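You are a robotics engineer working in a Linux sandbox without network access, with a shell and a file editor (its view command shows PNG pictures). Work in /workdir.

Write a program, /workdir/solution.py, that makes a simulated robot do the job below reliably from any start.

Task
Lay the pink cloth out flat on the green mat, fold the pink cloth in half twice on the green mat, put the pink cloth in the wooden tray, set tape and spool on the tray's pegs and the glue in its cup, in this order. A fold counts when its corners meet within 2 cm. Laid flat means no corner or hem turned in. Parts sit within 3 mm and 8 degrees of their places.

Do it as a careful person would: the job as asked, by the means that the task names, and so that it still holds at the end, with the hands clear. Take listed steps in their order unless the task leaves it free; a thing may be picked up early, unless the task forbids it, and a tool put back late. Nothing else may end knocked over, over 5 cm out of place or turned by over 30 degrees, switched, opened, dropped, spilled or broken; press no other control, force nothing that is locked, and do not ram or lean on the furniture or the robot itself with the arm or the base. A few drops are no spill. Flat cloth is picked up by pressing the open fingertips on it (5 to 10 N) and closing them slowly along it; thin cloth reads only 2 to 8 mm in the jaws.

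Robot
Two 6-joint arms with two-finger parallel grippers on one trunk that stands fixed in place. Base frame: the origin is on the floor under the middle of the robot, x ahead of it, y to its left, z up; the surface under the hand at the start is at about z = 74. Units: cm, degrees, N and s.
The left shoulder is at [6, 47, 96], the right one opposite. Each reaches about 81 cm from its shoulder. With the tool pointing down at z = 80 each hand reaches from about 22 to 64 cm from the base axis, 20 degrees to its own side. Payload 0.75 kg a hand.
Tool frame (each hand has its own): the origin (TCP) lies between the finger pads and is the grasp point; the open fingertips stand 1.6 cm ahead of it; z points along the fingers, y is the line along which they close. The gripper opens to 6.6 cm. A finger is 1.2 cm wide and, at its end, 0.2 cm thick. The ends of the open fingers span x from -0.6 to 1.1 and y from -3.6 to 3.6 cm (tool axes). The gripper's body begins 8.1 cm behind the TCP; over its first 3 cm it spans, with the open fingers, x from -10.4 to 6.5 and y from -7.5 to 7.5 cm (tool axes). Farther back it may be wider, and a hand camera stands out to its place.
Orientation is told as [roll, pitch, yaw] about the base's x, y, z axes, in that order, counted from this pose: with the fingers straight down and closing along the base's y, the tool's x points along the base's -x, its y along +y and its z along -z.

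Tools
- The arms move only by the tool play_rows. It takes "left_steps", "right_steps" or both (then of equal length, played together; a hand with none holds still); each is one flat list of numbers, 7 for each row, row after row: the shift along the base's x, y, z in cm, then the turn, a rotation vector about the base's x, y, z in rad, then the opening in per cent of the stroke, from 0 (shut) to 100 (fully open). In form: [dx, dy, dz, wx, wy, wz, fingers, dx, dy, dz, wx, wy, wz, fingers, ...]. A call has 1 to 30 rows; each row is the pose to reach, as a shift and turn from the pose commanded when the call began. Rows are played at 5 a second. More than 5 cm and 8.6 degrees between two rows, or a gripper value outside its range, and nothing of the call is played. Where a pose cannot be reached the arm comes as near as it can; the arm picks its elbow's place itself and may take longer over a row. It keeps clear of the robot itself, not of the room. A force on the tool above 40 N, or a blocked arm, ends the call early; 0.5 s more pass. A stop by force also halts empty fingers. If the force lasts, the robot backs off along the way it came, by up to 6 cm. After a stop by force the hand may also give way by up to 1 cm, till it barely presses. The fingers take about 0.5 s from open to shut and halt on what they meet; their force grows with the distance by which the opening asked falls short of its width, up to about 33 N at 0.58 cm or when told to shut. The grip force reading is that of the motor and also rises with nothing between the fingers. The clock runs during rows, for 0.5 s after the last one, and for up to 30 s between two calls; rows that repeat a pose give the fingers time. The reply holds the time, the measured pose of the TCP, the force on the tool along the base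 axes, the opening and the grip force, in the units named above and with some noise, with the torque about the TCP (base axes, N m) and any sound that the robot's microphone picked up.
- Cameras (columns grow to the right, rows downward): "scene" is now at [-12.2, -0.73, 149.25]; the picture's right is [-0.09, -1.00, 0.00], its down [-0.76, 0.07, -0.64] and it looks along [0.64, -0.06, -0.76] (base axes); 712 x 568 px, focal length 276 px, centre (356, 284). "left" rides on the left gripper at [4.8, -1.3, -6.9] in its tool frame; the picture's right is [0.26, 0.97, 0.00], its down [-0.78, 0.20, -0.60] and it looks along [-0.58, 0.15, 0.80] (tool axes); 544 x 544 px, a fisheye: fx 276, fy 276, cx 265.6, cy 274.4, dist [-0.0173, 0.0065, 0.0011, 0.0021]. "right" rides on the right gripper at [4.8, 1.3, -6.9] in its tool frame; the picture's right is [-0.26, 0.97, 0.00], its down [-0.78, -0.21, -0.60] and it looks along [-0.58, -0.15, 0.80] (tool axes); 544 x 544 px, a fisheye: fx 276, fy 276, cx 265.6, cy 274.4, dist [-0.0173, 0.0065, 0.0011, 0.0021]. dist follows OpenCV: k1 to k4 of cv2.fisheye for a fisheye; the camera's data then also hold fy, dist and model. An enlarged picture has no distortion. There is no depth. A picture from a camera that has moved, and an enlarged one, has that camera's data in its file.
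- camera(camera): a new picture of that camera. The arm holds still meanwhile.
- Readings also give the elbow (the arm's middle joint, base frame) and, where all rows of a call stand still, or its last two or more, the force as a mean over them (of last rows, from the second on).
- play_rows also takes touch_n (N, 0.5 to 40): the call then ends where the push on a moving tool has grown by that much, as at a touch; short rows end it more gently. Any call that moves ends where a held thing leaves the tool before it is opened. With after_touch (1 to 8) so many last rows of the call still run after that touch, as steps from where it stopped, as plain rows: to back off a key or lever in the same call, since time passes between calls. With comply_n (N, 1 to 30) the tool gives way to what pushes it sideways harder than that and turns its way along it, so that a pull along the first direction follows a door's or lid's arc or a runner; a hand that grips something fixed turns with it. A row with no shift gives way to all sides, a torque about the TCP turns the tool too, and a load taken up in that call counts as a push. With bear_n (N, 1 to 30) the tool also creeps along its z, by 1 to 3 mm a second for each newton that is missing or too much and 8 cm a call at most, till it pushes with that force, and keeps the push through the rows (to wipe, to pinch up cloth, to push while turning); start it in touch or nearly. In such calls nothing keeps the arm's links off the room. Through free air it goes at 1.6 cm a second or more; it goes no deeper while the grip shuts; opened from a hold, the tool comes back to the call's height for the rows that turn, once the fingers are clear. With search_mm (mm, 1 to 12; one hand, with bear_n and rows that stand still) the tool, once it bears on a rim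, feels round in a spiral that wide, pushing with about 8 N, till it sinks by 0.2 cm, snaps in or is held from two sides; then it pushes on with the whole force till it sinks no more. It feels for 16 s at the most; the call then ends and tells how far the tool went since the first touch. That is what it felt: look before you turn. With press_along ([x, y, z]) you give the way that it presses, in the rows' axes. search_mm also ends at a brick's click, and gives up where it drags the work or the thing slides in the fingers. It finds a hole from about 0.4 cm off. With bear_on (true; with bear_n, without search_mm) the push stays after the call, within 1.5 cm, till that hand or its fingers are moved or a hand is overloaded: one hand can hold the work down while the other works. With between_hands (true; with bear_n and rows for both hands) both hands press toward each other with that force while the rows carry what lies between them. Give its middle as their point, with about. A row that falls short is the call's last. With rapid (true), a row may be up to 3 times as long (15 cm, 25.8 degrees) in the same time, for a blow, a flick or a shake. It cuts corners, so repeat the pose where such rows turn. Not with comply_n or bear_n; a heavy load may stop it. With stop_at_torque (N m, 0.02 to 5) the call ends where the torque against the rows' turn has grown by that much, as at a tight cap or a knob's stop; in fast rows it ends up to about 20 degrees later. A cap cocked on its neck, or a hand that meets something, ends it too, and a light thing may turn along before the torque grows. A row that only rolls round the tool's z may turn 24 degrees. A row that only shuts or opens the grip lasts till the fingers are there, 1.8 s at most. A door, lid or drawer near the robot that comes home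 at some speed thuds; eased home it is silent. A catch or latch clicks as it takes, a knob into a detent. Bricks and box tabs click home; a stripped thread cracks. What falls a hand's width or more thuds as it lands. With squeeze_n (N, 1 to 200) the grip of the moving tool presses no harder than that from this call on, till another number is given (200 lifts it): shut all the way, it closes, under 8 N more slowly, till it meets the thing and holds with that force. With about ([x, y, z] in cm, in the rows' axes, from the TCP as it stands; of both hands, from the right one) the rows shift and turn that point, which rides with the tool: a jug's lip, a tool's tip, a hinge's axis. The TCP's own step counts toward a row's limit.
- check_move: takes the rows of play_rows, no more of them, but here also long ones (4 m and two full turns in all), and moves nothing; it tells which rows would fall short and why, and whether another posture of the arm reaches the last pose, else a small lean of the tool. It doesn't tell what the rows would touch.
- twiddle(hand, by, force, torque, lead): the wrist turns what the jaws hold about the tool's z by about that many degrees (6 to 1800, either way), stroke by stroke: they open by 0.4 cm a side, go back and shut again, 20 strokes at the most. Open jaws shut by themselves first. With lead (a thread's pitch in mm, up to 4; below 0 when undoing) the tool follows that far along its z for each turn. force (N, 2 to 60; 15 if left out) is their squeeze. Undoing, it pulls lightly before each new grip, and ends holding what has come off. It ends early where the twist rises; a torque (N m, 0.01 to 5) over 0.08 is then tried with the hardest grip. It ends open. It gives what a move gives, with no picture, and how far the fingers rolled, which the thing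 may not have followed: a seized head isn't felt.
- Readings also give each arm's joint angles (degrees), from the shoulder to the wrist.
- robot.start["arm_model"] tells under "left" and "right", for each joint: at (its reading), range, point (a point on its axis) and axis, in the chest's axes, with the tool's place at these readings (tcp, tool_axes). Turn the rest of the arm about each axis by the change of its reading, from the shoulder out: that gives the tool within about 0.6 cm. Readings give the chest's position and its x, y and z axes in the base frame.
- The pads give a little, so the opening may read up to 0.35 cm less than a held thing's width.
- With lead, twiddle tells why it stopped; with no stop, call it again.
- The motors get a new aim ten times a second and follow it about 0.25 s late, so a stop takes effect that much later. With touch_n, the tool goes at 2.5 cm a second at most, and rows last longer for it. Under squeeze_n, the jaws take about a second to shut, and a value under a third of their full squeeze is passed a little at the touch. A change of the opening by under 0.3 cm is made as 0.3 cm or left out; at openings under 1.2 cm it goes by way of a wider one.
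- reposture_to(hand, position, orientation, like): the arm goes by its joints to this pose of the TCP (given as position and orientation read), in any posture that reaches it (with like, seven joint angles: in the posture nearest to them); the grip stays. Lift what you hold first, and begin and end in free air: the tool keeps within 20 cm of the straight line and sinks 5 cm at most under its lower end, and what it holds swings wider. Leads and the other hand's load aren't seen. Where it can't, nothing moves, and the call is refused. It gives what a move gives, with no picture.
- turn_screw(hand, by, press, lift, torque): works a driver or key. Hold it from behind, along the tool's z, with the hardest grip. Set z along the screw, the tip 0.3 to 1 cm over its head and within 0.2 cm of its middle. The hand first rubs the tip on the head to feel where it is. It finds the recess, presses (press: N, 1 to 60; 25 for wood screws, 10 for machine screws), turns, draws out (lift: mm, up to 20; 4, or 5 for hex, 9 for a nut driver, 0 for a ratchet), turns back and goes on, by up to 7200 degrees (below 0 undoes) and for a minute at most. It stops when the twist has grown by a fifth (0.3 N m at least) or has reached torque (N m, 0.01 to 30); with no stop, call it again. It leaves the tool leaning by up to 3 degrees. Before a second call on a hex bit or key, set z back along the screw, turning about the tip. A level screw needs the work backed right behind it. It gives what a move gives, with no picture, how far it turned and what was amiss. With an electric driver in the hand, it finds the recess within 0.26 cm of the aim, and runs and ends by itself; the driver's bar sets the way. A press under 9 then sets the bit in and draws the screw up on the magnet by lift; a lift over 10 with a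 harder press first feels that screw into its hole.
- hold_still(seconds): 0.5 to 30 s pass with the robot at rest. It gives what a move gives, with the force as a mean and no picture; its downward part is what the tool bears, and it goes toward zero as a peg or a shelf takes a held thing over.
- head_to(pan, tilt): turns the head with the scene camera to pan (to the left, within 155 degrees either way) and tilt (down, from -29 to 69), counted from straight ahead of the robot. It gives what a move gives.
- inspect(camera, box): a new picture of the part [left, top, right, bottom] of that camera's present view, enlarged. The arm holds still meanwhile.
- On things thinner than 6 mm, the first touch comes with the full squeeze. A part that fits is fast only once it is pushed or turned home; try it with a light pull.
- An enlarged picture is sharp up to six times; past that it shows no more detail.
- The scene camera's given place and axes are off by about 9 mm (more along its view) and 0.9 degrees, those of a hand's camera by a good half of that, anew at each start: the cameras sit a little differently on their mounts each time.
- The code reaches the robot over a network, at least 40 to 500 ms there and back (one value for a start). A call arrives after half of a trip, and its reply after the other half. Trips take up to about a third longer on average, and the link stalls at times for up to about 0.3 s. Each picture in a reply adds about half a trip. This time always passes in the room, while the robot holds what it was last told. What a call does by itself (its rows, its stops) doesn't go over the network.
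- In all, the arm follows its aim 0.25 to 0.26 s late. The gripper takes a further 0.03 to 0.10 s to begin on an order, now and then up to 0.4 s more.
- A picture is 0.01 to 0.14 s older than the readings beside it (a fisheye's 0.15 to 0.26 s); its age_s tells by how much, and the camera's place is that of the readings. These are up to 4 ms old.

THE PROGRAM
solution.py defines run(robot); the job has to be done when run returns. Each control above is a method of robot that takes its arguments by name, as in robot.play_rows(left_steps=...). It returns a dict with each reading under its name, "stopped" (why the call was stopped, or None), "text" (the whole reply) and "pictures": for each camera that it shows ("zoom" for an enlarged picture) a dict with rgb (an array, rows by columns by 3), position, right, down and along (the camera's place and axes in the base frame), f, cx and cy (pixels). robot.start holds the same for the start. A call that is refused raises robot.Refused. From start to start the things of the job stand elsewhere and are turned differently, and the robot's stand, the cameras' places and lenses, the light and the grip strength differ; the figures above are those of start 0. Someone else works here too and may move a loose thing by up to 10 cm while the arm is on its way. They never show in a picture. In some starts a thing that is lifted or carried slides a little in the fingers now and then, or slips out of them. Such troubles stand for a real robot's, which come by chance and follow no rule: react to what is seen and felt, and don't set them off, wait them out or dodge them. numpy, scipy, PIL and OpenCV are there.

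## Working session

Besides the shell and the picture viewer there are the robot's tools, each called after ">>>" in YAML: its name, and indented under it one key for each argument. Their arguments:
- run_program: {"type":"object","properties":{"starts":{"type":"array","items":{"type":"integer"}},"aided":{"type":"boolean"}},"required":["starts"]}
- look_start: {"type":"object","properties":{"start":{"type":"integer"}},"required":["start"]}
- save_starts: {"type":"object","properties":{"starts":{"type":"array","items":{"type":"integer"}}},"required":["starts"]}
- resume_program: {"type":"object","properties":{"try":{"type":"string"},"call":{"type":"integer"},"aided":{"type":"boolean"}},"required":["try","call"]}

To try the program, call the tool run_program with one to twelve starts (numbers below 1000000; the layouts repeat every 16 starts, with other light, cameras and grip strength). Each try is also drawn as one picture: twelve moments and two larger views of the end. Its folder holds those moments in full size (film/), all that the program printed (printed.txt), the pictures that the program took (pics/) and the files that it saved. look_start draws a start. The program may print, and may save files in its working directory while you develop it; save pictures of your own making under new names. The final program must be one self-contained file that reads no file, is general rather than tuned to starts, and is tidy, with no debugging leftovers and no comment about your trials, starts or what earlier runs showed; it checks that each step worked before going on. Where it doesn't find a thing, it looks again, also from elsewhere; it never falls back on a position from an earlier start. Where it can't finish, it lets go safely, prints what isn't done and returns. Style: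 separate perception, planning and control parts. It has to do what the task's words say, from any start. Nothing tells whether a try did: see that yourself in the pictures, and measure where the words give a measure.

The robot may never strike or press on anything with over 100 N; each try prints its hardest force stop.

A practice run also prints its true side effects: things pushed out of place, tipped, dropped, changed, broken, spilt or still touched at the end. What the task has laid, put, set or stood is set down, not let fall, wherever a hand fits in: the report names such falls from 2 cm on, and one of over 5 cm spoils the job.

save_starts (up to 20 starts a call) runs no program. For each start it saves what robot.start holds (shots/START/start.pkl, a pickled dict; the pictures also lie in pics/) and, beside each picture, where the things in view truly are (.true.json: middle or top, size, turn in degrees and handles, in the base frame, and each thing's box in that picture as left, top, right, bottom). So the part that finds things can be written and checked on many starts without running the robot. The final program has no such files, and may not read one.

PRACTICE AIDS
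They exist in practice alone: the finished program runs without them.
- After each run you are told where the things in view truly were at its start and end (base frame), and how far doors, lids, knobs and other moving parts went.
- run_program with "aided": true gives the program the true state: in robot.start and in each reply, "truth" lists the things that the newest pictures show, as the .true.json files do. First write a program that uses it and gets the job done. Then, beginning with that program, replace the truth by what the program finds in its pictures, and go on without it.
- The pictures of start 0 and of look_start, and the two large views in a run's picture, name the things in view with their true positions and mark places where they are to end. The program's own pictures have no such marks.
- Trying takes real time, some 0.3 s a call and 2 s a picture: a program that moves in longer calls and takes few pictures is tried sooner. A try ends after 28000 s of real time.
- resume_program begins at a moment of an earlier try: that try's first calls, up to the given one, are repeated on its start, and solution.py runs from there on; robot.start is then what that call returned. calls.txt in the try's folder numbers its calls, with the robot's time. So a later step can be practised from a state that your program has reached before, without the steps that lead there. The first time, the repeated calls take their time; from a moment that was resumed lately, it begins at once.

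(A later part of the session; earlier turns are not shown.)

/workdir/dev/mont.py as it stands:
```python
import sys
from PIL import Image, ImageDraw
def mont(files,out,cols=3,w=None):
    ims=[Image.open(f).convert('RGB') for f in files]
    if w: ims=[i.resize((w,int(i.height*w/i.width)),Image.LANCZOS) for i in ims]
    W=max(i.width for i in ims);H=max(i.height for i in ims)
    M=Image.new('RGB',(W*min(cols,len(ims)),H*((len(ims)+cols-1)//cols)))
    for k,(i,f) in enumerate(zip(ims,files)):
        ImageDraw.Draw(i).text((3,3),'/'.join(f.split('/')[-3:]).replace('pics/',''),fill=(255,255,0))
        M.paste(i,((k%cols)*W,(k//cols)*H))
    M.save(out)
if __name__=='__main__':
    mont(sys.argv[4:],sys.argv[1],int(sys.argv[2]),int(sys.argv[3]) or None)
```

```bash
cd /workdir; for s in 0 1 2 6 7 9 14; do echo "== $s"; grep -h "flat? True\|folded?\|HELD\|overhangs\|goal\|STOWED\|layers" runs/141_start$s/log.txt | sed 's/cover.*TRUE/TRUE/' | cut -c1-230; done
```

```text
== 0
[207 556s]   flat? True flaw 0.50 TRUE open 1.0 sides [33.9 35.4 34.8 33.5] z [2.1 0.  0.  0.1] err [[0.9, 1.1], [-0.2, -0.1], [-0.4, 0.0], [0.2, -0.2]]
[223 590s]   overhangs [array([2.3 , 1.94]), array([3.38, 0.5 ])]
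[224 590s]   HELD shut d013_shut.jpg corner-tips [-1.8  1.9  1. ] [-3.3  0.  -0.3] tips [32.3  9.4  1.3] [ 32.  -19.8   1.1] far [64.1  9.1  2.1] [ 63.1 -24.9   0.2] [0.15, 0.15]
[227 595s]   HELD raised d015_raised.jpg corner-tips [-0.7  0.5  2.1] [-2.3  0.5  0.6] tips [31.   9.5 14.8] [ 30.  -22.2  14.9] far [55.3  9.   2.1] [ 54.5 -24.5   0.2] [0.15, 0.15]
[227 595s]    goal [52.71 -7.56] -4.57 32.36
[230 602s]   HELD down  corner-tips [1.2 1.  1.7] [1.6 1.  1.3] tips [54.3  8.5  1.8] [ 51.5 -23.7   1.7] far [55.6  9.1  2.1] [ 54.4 -24.6   0.2] [0.15, 0.15]
[239 616s]   folded? 1 flaw 0.40 rough 0.02 TRUE gap 1.8 far-near L [ 0.1 -0.2 -0.2] R [ 0.9 -0.7 -1.4]
[246 638s]   folded? 1 flaw 0.70 rough 0.01 TRUE gap 1.7 far-near L [ 0.3  0.1 -0.1] R [ 0.7  0.6 -1.4]
[264 681s]   folded? 1 flaw 0.75 rough 0.02 TRUE gap 1.7 far-near L [ 0.3  0.  -0.1] R [ 0.9  0.6 -1.3]
[279 718s]   overhangs [array([2.37, 1.73]), array([2.63, 1.25])]
[280 718s]   HELD shut d021_shut.jpg corner-tips [-2.3  1.1  0. ] [-3.1  0.9  1.5] tips [30.4  2.4  1.2] [29.4 -8.   1. ] far [62.6  2.6  0.2] [61.6  2.1  1.6] [0.23, 0.23]
[282 721s]   layers depth -3.98
[285 726s]   HELD raised d024_raised.jpg corner-tips [-1.3 -0.7  1.8] [-1.6  0.2  2.7] tips [29.1  4.1 15.4] [28.3 -7.6 15.1] far [53.9  3.8  0.2] [52.2  3.4  1.6] [0.23, 0.23]
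[285 726s]    goal [50.78 -4.12] -10.49 13.07
[288 733s]   HELD down  corner-tips [ 1.6 -0.9  1.6] [1.3 0.1 2.5] tips [51.6  1.8  1.7] [ 49.6 -10.3   1.7] far [54.1  3.7  0.2] [52.4  3.4  1.8] [0.19, 0.23]
[297 747s]   folded? 2 flaw 6.86 rough 0.09 TRUE gap 10.8 far-near L [-1.1  0.5 -0.2] R [ 1.4  0.4 -1.4] L-R [ 4.6 -9.  -0.6]
== 1
[235 603s]   flat? True flaw 0.54 TRUE open 0.98 sides [35.  35.4 35.1 34.5] z [0.3 0.  0.  0. ] err [[-0.5, -0.0], [-0.2, -0.4], [-0.1, -0.2], [0.1, 0.1]]
[251 637s]   overhangs [array([2.08, 1.57]), array([2.47, 1.23])]
[252 637s]   HELD shut d018_shut.jpg corner-tips [-1.8  1.6  0.6] [-1.5 -1.1  1.3] tips [31.1 11.2  1. ] [ 31.7 -18.    1. ] far [64.4 14.4  0. ] [ 62.3 -20.6   0. ] [0.14, 0.22]
[255 641s]   HELD raised d020_raised.jpg corner-tips [-0.2  0.2  1.9] [-0.6 -1.   1.3] tips [29.9 12.6 15. ] [ 31.2 -18.9  15.2] far [55.7 14.8  0. ] [ 54.5 -19.8   0. ] [0.14, 0.22]
[255 641s]    goal [52.67 -2.29] -1.50 31.99
[258 647s]   HELD down  corner-tips [1.9 0.7 1.1] [-0.3 -1.4  1.3] tips [53.2 13.8  1.8] [ 52.4 -18.2   1.8] far [57.9 15.1  0. ] [ 53.2 -19.5   0. ] [0.14, 0.22]
[267 658s]   folded? 1 flaw 0.55 rough 0.04 TRUE gap 2.2 far-near L [ 2.1  0.  -0.5] R [-0.5  0.6  0. ]
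[274 678s]   folded? 1 flaw 0.41 rough 0.02 TRUE gap 1.9 far-near L [-0.1  1.9 -0.4] R [-0.5 -0.6  0. ]
[289 713s]   overhangs [array([3.01, 2.15]), array([4.31, 0.52])]
[290 713s]   HELD shut d025_shut.jpg corner-tips [-1.6  2.9 -0.6] [-1.   2.1  1.1] tips [31.1  2.8  1.3] [30.6 -8.4  1.2] far [62.7  3.5  0. ] [62.9  4.4  0.1] [0.34, 0.18]
[292 715s]   layers depth -4.70
[295 719s]   HELD raised d028_raised.jpg corner-tips [-1.9  0.7  2.2] [-0.1  1.2  1.7] tips [29.5  5.7 15.2] [28.3 -7.3 15.4] far [53.1  3.7  0. ] [53.4  4.6  0.1] [0.31, 0.17]
[295 719s]    goal [48.86 -4.55] -11.94 14.54
[298 725s]   HELD down  corner-tips [ 1.9 -0.6  2.6] [1.1 1.  1.2] tips [49.9  1.4  1.9] [ 47.2 -11.3   1.7] far [53.9  3.4  0. ] [54.2  4.4  0.2] [0.31, 0.17]
[307 737s]   folded? 2 flaw 1.12 rough 0.03 TRUE gap 2.8 far-near L [1.  1.6 1. ] R [-0.3 -1.  -0.3] L-R [-1.  -1.   0.9]
== 2
[121 315s]   flat? True flaw 0.61 TRUE open 0.98 sides [34.3 35.1 34.1 34.5] z [0.8 0.1 0.  0. ] err [[-0.4, 0.3], [-0.8, -0.3], [-0.3, -0.2], [-0.3, 0.3]]
[137 348s]   overhangs [array([2.44, 1.72]), array([3.36, 1.86])]
[138 348s]   HELD shut d009_shut.jpg corner-tips [-2.5  1.5  0.7] [-2.8 -1.7  0.9] tips [31.1  7.   1.1] [ 33.6 -21.7   1. ] far [63.3 11.8  0.8] [ 65.8 -23.4   0. ] [0.17, 0.15]
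[141 352s]   HELD raised d011_raised.jpg corner-tips [-0.8 -0.5  2.1] [-1.3 -0.2  2.4] tips [29.   7.7 15.1] [ 30.7 -22.9  15. ] far [53.5 10.8  0.8] [ 55.4 -23.9   0. ] [0.15, 0.15]
[141 352s]    goal [51.22 -6.53] 0.94 31.21
[144 359s]   HELD down  corner-tips [2.1 0.4 1.2] [ 1.5 -0.9  1.9] tips [51.2  9.1  1.7] [ 51.6 -22.3   1.6] far [53.5 10.9  0.8] [ 55.2 -24.    0. ] [0.15, 0.15]
[153 372s]   folded? 1 flaw 0.47 rough 0.02 TRUE gap 1.9 far-near L [0.2 0.2 0. ] R [ 1.5  0.  -1.2]
[160 393s]   folded? 1 flaw 0.40 rough 0.01 TRUE gap 1.7 far-near L [-0.2  0.3 -0.1] R [ 0.3  1.3 -1.1]
[175 426s]   overhangs [array([4.02, 2.28]), array([4.07, 1.24])]
[176 426s]   HELD shut d016_shut.jpg corner-tips [-2.8  2.5  0.3] [-3.2  2.5  1.3] tips [31.7  3.4  1.2] [30.9 -8.   1. ] far [63.4  3.5  0. ] [62.9  2.3  1.1] [0.21, 0.2]
[178 428s]   layers depth -3.29
[181 433s]   HELD raised d019_raised.jpg corner-tips [-2.1  1.1  1.2] [-0.3 -0.1  3.2] tips [28.9  4.2 15.2] [28.5 -8.5 15.3] far [52.3  3.9  0. ] [51.9  2.6  1.1] [0.21, 0.18]
[181 433s]    goal [47.67 -6.13] -6.28 13.79
[184 439s]   HELD down  corner-tips [2.7 0.1 2. ] [2.1 0.8 2.2] tips [48.2  0.4  1.8] [ 46.8 -12.6   1.8] far [52.   4.1  0. ] [51.8  2.7  1.5] [0.2, 0.2]
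[193 452s]   folded? 2 flaw 2.06 rough 0.19 TRUE gap 1.9 far-near L [ 0.3 -0.2  0.1] R [-0.1  1.1 -0.4] L-R [-0.4 -1.2  0.2]
== 6
[176 441s]   flat? True flaw 0.61 TRUE open 0.99 sides [35.  35.2 33.  33. ] z [0.  0.  0.  1.8] err [[-0.6, 0.3], [-0.2, -0.6], [0.2, -0.2], [2.4, -1.1]]
[192 474s]   overhangs [array([2.47, 1.65]), array([2.67, 0.51])]
[193 474s]   HELD shut d012_shut.jpg corner-tips [-2.   1.9  1.5] [-3.1  0.6 -0.7] tips [30.8  5.9  0.9] [ 33.7 -22.7   1.1] far [63.5 11.5  0. ] [ 62.3 -22.    1.8] [0.16, 0.13]
[196 478s]   HELD raised d014_raised.jpg corner-tips [-0.3  1.6  2. ] [-1.4  2.   0.3] tips [28.7  6.  15.1] [ 32.2 -24.8  15.3] far [52.4  9.2  0. ] [ 52.6 -23.8   1.9] [0.16, 0.13]
[196 478s]    goal [50.93 -7.05] 4.67 32.53
[199 484s]   HELD down  corner-tips [0.8 1.3 1.6] [ 0.6  1.2 -0.5] tips [49.4  8.9  1.7] [ 52.2 -23.1   1.6] far [53.   9.5  0. ] [ 52.1 -23.7   1.4] [0.16, 0.12]
[208 498s]   folded? 1 flaw 0.87 rough 0.02 TRUE gap 1.9 far-near L [ 0.7 -0.2 -0.6] R [-0.3 -1.3  1.4]
[215 520s]   folded? 1 flaw 0.50 rough 0.02 TRUE gap 2.0 far-near L [ 0.5  0.7 -0.4] R [ 1.2 -0.7  1.5]
[230 554s]   overhangs [array([3.99, 2.12]), array([2.94, 1.75])]
[231 554s]   HELD shut d019_shut.jpg corner-tips [-1.6  2.9  0. ] [-3.1  2.   0.3] tips [32.9  4.6  1.4] [31.  -6.4  1.1] far [63.6  1.6  1.7] [62.4  2.6  0.4] [0.18, 1.02]
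[233 556s]   layers depth -4.13
[236 561s]   HELD raised d022_raised.jpg corner-tips [-1.4  0.3  2.5] [-1.  -0.8  2.7] tips [29.7  1.9 15.3] [ 29.5 -10.3  15.4] far [51.9  3.1  1.7] [50.5  4.   0.4] [0.18, 0.2]
[236 561s]    goal [49.66 -3.91] 3.64 13.44
[239 568s]   HELD down  corner-tips [2.2 0.2 2.1] [2.9 0.8 0.6] tips [48.8  2.5  1.6] [49.8 -9.7  1.8] far [52.   3.4  1.7] [50.9  4.5  1.1] [0.2, 0.23]
[248 580s]   folded? 2 flaw 0.63 rough 0.01 TRUE gap 1.3 far-near L [-0.8  0.3  0.6] R [ 1.  -0.6  0. ] L-R [-0.2  0.   0.3]
[251 580s] STOWED False gap 1.3 [[-0.5, 0.2, 0.5], [0.3, -0.1, -0.2], [-0.4, 0.3, -0.2], [0.6, -0.3, -0.2]]
[268 617s] STOWED True gap 1.6 [[-0.4, -0.7, 0.4], [0.6, 0.5, -0.1], [-0.4, -0.3, -0.2], [0.1, 0.4, -0.1]]
== 7
[70 170s]   flat? True flaw 0.72 TRUE open 0.98 sides [35.1 34.7 34.6 34.8] z [-0.2 -0.2  0.   0. ] err [[-0.5, 0.3], [-0.7, -0.3], [0.2, -0.7], [-0.1, 0.5]]
[94 234s]   flat? True flaw 0.53 TRUE open 0.99 sides [34.8 35.3 34.9 33.6] z [0.  0.  0.  1.3] err [[-0.2, -0.1], [-0.1, -0.2], [0.1, 0.0], [0.5, -0.9]]
[110 270s]   overhangs [array([2.37, 1.66]), array([2.93, 0.97])]
[111 270s]   HELD shut d008_shut.jpg corner-tips [-1.7  1.7  1.5] [-3.2 -1.3 -0.2] tips [30.8  6.8  1. ] [ 32.8 -22.2   0.8] far [63.8 12.2  0. ] [ 63.7 -22.    1.3] [0.18, 0.16]
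[114 274s]   HELD raised d010_raised.jpg corner-tips [-0.5  1.2  2. ] [-2.5  0.2  1.1] tips [29.8  7.8 15.2] [ 31.4 -23.4  15.4] far [54.5 10.9  0. ] [ 54.8 -22.4   1.3] [0.18, 0.13]
[114 274s]    goal [52.03 -5.89] 0.69 32.08
[117 281s]   HELD down  corner-tips [0.9 1.2 1.7] [ 2.1 -0.4  1. ] tips [52.  10.2  1.8] [ 52.4 -22.1   1.5] far [55.1 11.1  0. ] [ 53.7 -22.4   1.3] [0.18, 0.13]
[126 293s]   folded? 1 flaw 0.56 rough 0.01 TRUE gap 1.5 far-near L [ 1.1 -0.7 -0.8] R [-0.8 -0.1 -0.4]
[133 314s]   folded? 1 flaw 0.68 rough 0.01 TRUE gap 1.6 far-near L [ 0.9  1.1 -0.7] R [ 0.3 -1.3  0. ]
[148 346s]   overhangs [array([3.52, 2.2 ]), array([3.49, 1.53])]
[149 346s]   HELD shut d015_shut.jpg corner-tips [-1.2  2.4  1.4] [-2.5  1.7  1.3] tips [31.5  3.   1.3] [31.  -8.2  1.2] far [63.5  2.1  1.2] [63.   3.8  0.6] [0.21, 0.18]
[151 349s]   layers depth -4.38
[154 354s]   HELD raised d018_raised.jpg corner-tips [-0.4  1.3  2.3] [-0.5  0.1  2.9] tips [29.3  1.6 15.2] [ 29.1 -10.4  15.1] far [52.7  1.7  1.2] [52.1  3.4  0.6] [0.21, 0.18]
[154 354s]    goal [50.12 -5.53] -0.85 13.37
[157 360s]   HELD down  corner-tips [0.7 1.6 1.9] [2.  1.1 1.7] tips [50.1  0.7  1.9] [ 50.  -11.7   1.7] far [52.6  1.7  1.2] [52.1  3.4  0.6] [0.21, 0.18]
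[166 372s]   folded? 2 flaw 0.61 rough 0.01 TRUE gap 2.2 far-near L [-0.8  0.2  0.3] R [ 1.  -1.3  0.4] L-R [ 0.7 -0.5  0.6]
[169 372s] STOWED False gap 2.2 [[-0.1, -0.2, 0.5], [0.8, -0.4, 0.2], [-0.9, 0.9, -0.5], [0.1, -0.4, -0.1]]
[186 413s] STOWED False gap 2.7 [[-1.0, -0.8, -0.2], [1.2, 0.8, 0.2], [-0.6, -0.6, -0.2], [0.6, 0.5, 0.2]]
[191 417s] STOWED False gap 2.7 [[-1.0, -0.8, -0.2], [1.2, 0.8, 0.2], [-0.6, -0.6, -0.2], [0.6, 0.5, 0.2]]
[196 420s] STOWED False gap 2.7 [[-1.0, -0.8, -0.2], [1.2, 0.8, 0.2], [-0.6, -0.6, -0.2], [0.6, 0.5, 0.2]]
[201 423s] STOWED False gap 2.7 [[-1.0, -0.8, -0.2], [1.2, 0.8, 0.2], [-0.6, -0.6, -0.2], [0.6, 0.5, 0.2]]
== 9
[146 366s]   flat? True flaw 0.78 TRUE open 0.99 sides [34.7 35.  33.5 33.7] z [0.  0.1 0.  1. ] err [[-0.0, 0.4], [0.2, -0.1], [-0.1, 0.1], [1.5, -0.7]]
[170 428s]   flat? True flaw 0.62 TRUE open 1.0 sides [34.6 35.  34.9 34.8] z [0.  0.1 0.  0.1] err [[-0.4, -0.0], [-0.4, -0.1], [-0.3, -0.5], [-0.1, 0.6]]
[186 460s]   overhangs [array([2.  , 1.95]), array([2.55, 1.66])]
[187 460s]   HELD shut d013_shut.jpg corner-tips [-1.2  2.   1.2] [-2.1 -1.5  0.8] tips [30.1 13.5  1.2] [ 30.1 -15.6   1.2] far [63.3 15.3  0. ] [ 62.6 -20.    0.2] [0.15, 0.15]
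[190 464s]   HELD raised d015_raised.jpg corner-tips [-0.1  1.5  1.4] [-0.9 -0.3  2. ] tips [29.  13.5 14.8] [ 28.7 -17.4  15. ] far [55.2 13.5  0. ] [ 54.4 -21.3   0.2] [0.15, 0.15]
[190 464s]    goal [52.29 -4.92] -1.45 31.18
[193 471s]   HELD down  corner-tips [0.4 1.4 1.2] [ 1.1 -0.9  1.4] tips [52.7 10.6  1.8] [ 52.  -20.5   1.8] far [53.5 13.4  0. ] [ 55.8 -21.7   0.2] [0.15, 0.15]
[202 483s]   folded? 1 flaw 0.52 rough 0.01 TRUE gap 2.5 far-near L [-0.3  0.6  0. ] R [ 2.3  0.  -0.9]
[209 504s]   folded? 1 flaw 0.63 rough 0.00 TRUE gap 2.4 far-near L [-0.6 -0.3  0. ] R [ 0.4  2.2 -0.9]
[224 537s]   overhangs [array([3.28, 2.62]), array([2.78, 1.81])]
[225 537s]   HELD shut d020_shut.jpg corner-tips [-2.2  2.3  1.1] [-1.7  2.6  1.8] tips [30.8  3.2  1.2] [29.9 -7.9  1.1] far [63.4  4.   0.2] [61.2  3.3  0.9] [0.19, 0.22]
[227 539s]   layers depth -4.44
[230 544s]   HELD raised d023_raised.jpg corner-tips [-0.9  0.7  2.8] [-0.3  1.3  2.9] tips [29.6  3.6 15.2] [29.  -7.9 15. ] far [54.4  5.3  0.2] [52.2  4.6  0.9] [0.19, 0.19]
[230 544s]    goal [50.92 -2.85] -3.19 12.62
[233 550s]   HELD down  corner-tips [1.9 1.2 2.1] [1.3 1.9 2.1] tips [50.9  3.1  1.6] [50.6 -8.5  2. ] far [54.4  5.4  0.2] [52.5  4.6  0.9] [0.19, 0.19]
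[242 563s]   folded? 2 flaw 0.85 rough 0.07 TRUE gap 1.8 far-near L [ 1.2 -1.   0.1] R [1.6 0.6 0.1] L-R [0.4 0.3 0.1]
[245 563s] STOWED False gap 1.8 [[0.8, -0.3, 0.1], [-0.4, 0.7, -0.0], [-1.0, -0.5, -0.1], [0.6, 0.2, -0.0]]
[262 600s] STOWED True gap 2.5 [[0.6, 0.2, 0.3], [0.0, -1.0, 0.0], [0.1, -0.6, 0.2], [-0.8, 1.3, -0.6]]
== 14
[231 573s]   flat? True flaw 0.65 TRUE open 0.98 sides [34.7 35.4 35.  34.2] z [0.  0.  0.  1.3] err [[0.4, -0.0], [0.0, -0.0], [-0.1, 0.0], [-0.4, -0.3]]
[301 746s]   flat? True flaw 0.64 TRUE open 0.99 sides [34.8 35.6 35.2 34.1] z [0.1 0.  0.  1.1] err [[0.2, -0.3], [-0.0, -0.1], [-0.3, 0.3], [-0.6, -0.4]]
[317 782s]   overhangs [array([2.37, 1.97]), array([3.19, 1.03])]
[318 782s]   HELD shut d020_shut.jpg corner-tips [-1.8  1.9  1.3] [-3.4 -0.6  0.4] tips [31.4  6.8  1.3] [ 32.1 -22.3   1.1] far [64.4  9.9  0.1] [ 63.8 -25.2   1.1] [0.16, 0.14]
[321 787s]   HELD raised d022_raised.jpg corner-tips [-0.6  1.2  1.9] [-0.9  1.6  2.3] tips [30.5  8.1 15. ] [ 30.5 -23.1  15.1] far [55.1  9.1  0.1] [ 54.2 -25.4   1.1] [0.16, 0.14]
[321 787s]    goal [51.9  -8.78] -4.12 31.80
[324 793s]   HELD down  corner-tips [0.4 1.4 1.7] [ 2.4 -1.   0.4] tips [53.1  7.   1.9] [ 50.9 -24.7   1.5] far [55.2  9.1  0.2] [ 54.3 -25.4   1.1] [0.16, 0.14]
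[333 806s]   folded? 1 flaw 0.39 rough 0.00 TRUE gap 1.6 far-near L [ 0.3  0.8 -1.4] R [0.9 0.5 0.1]
[340 827s]   folded? 1 flaw 0.68 rough 0.00 TRUE gap 1.6 far-near L [-0.6  0.4 -1.4] R [-0.3  0.6  0. ]
[355 859s]   overhangs [array([4.5, 1.4]), array([4.5 , 2.31])]
[356 859s]   HELD shut d027_shut.jpg corner-tips [-6.4  1.6 -0.9] [-6.4  0.6  0.3] tips [31.6  3.2  1.2] [30.3 -8.   1.2] far [59.4  6.5  0.5] [59.6  6.   0.4] [0.2, 0.18]
[358 861s]   layers depth -0.25
[363 871s]   folded? 1 flaw 0.38 rough 0.00 TRUE gap 1.3 far-near L [ 0.1  0.6 -1.2] R [-0.2  0.5  0.1]
[370 888s]   folded? 1 flaw 0.34 rough 0.00 TRUE gap 1.2 far-near L [-0.2  0.5 -1.1] R [-0.2  0.5  0. ]
[381 918s]   folded? 1 flaw 0.90 rough 0.01 TRUE gap 1.4 far-near L [ 0.4  0.6 -1.2] R [0.1 0.3 0. ]
[396 954s]   overhangs [array([4.5 , 2.67]), array([4.5 , 2.09])]
[397 954s]   HELD shut d032_shut.jpg corner-tips [-5.2  2.8 -1. ] [-5.1  2.2 -0.1] tips [30.4  2.2  1.2] [29.3 -7.9  1. ] far [57.9  5.1  0.5] [57.3  5.1  0.6] [0.18, 0.34]
[399 956s]   layers depth 2.85
[404 966s]   folded? 1 flaw 0.69 rough 0.02 TRUE gap 1.4 far-near L [-0.4  0.8 -1.1] R [ 0.6  0.  -0.1]
[411 983s]   folded? 1 flaw 0.55 rough 0.01 TRUE gap 1.1 far-near L [-0.3  0.7 -0.8] R [ 0.5  0.  -0.1]
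```

```bash
cd /workdir; grep -il "iron\|smooth\|stroke" dev/*.py old/* 2>/dev/null; ls runs/141_start7 | head -70 | tr '\n' ' '; python3 dev/mont.py /tmp/m.png 4 450 runs/141_start7/d00[67]_scene.jpg runs/141_start7/d011*.jpg runs/141_start7/d012*.jpg runs/141_start7/d015*.jpg runs/141_start7/d019*.jpg runs/141_start7/d020*.jpg runs/141_start7/d025*.jpg
```

```text
dev/harness.py
dev/hooks.py
dev/r10.py
dev/r11.py
dev/r12.py
dev/r14.py
dev/r2.py
dev/r5.py
dev/r7.py
dev/r8.py
dev/r9.py
old/harness_v1.py
calls.txt d001_scene.jpg d002_scene.jpg d003_scene.jpg d004_scene.jpg d005_scene.jpg d006_scene.jpg d007_scene.jpg d008_shut.jpg d009_scene.jpg d010_raised.jpg d011_zoom.jpg d012_zoom.jpg d013_scene.jpg d014_scene.jpg d015_shut.jpg d016_scene.jpg d017_scene.jpg d018_raised.jpg d019_zoom.jpg d020_zoom.jpg d021_scene.jpg d022_scene.jpg d023_scene.jpg d024_scene.jpg d025_scene.jpg d026_scene.jpg d027_scene.jpg d028_scene.jpg d029_scene.jpg d030_scene.jpg d031_scene.jpg d032_scene.jpg d033_scene.jpg d034_scene.jpg d035_scene.jpg d036_scene.jpg d037_scene.jpg d038_scene.jpg d039_scene.jpg d040_scene.jpg d041_scene.jpg d042_scene.jpg d043_scene.jpg d044_scene.jpg d045_tape.jpg d046_tape.jpg d047_tape.jpg d048_spool.jpg d049_spool.jpg d050_spool.jpg d051_glue.jpg d052_glue.jpg d053_glue.jpg film film.png log.txt pics printed.txt solution.py state.pkl 
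```

View /tmp/m.png

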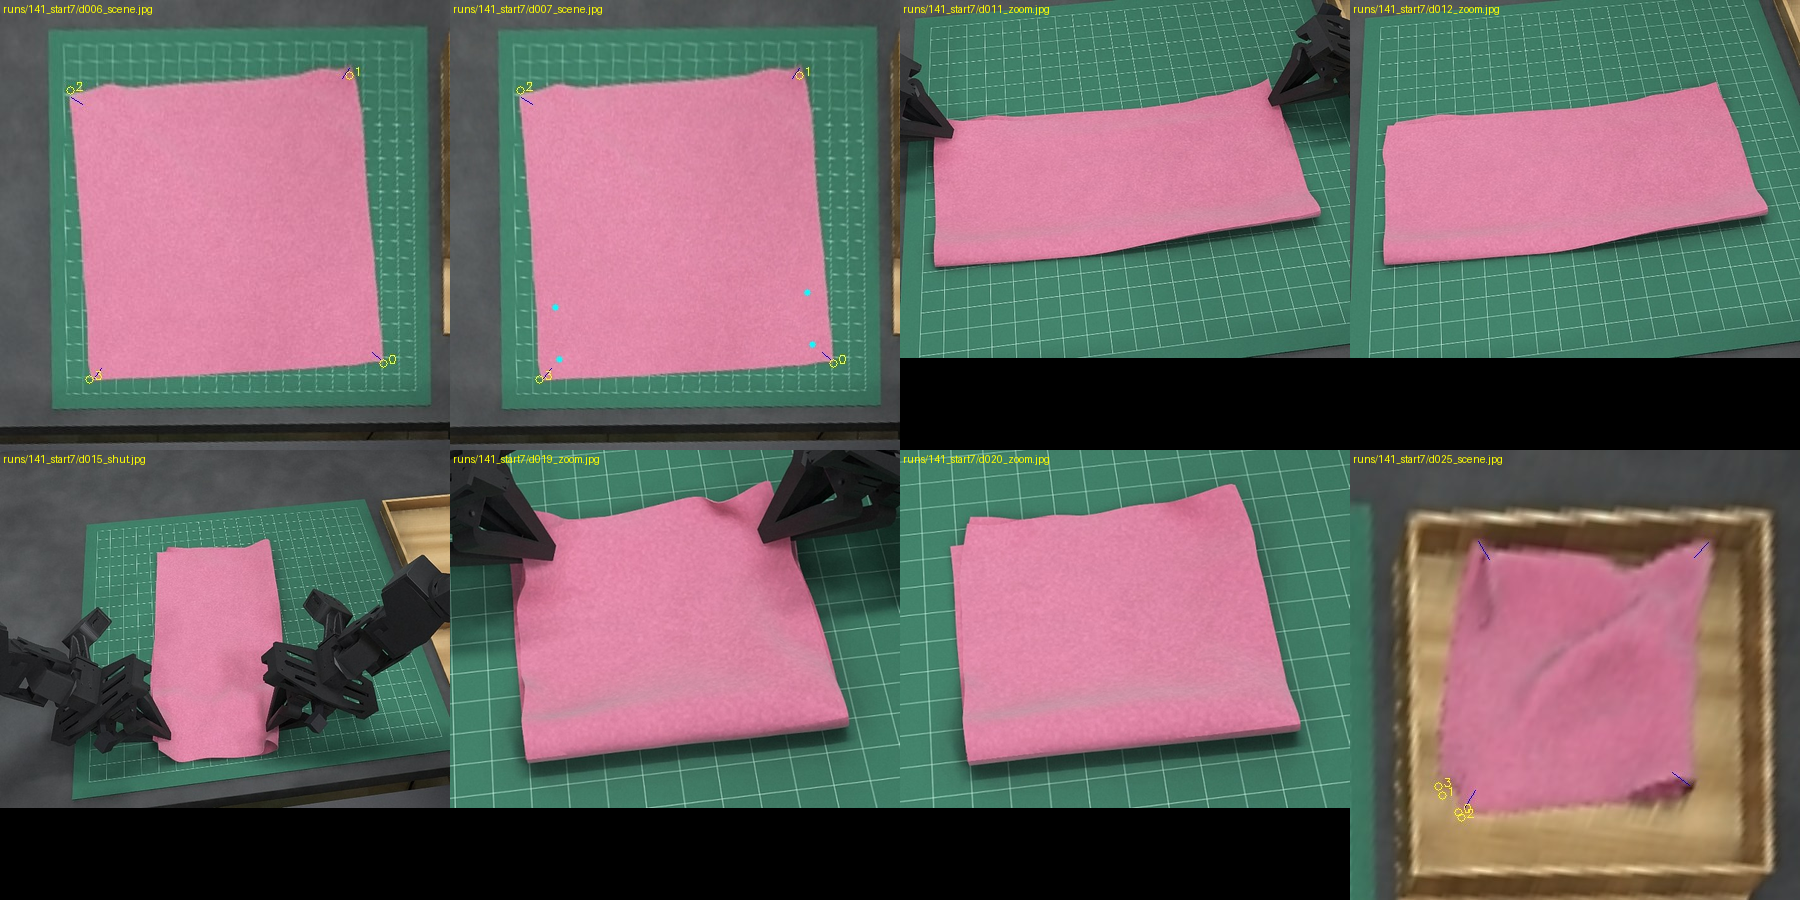

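```bash
cd /workdir; R=runs/141_start; python3 dev/mont.py /tmp/m.png 6 320 ${R}0/d00[6-9]_scene.jpg ${R}0/d01[01]_scene.jpg ${R}14/d00[5-9]_scene.jpg ${R}14/d01[0-3]_scene.jpg ${R}14/d01[6-8]_scene.jpg ${R}5/d01[4-9]_scene.jpg ${R}6/d00[6-9]_scene.jpg ${R}6/d010_scene.jpg ${R}7/d044_scene.jpg
```

```text
(no output)
```

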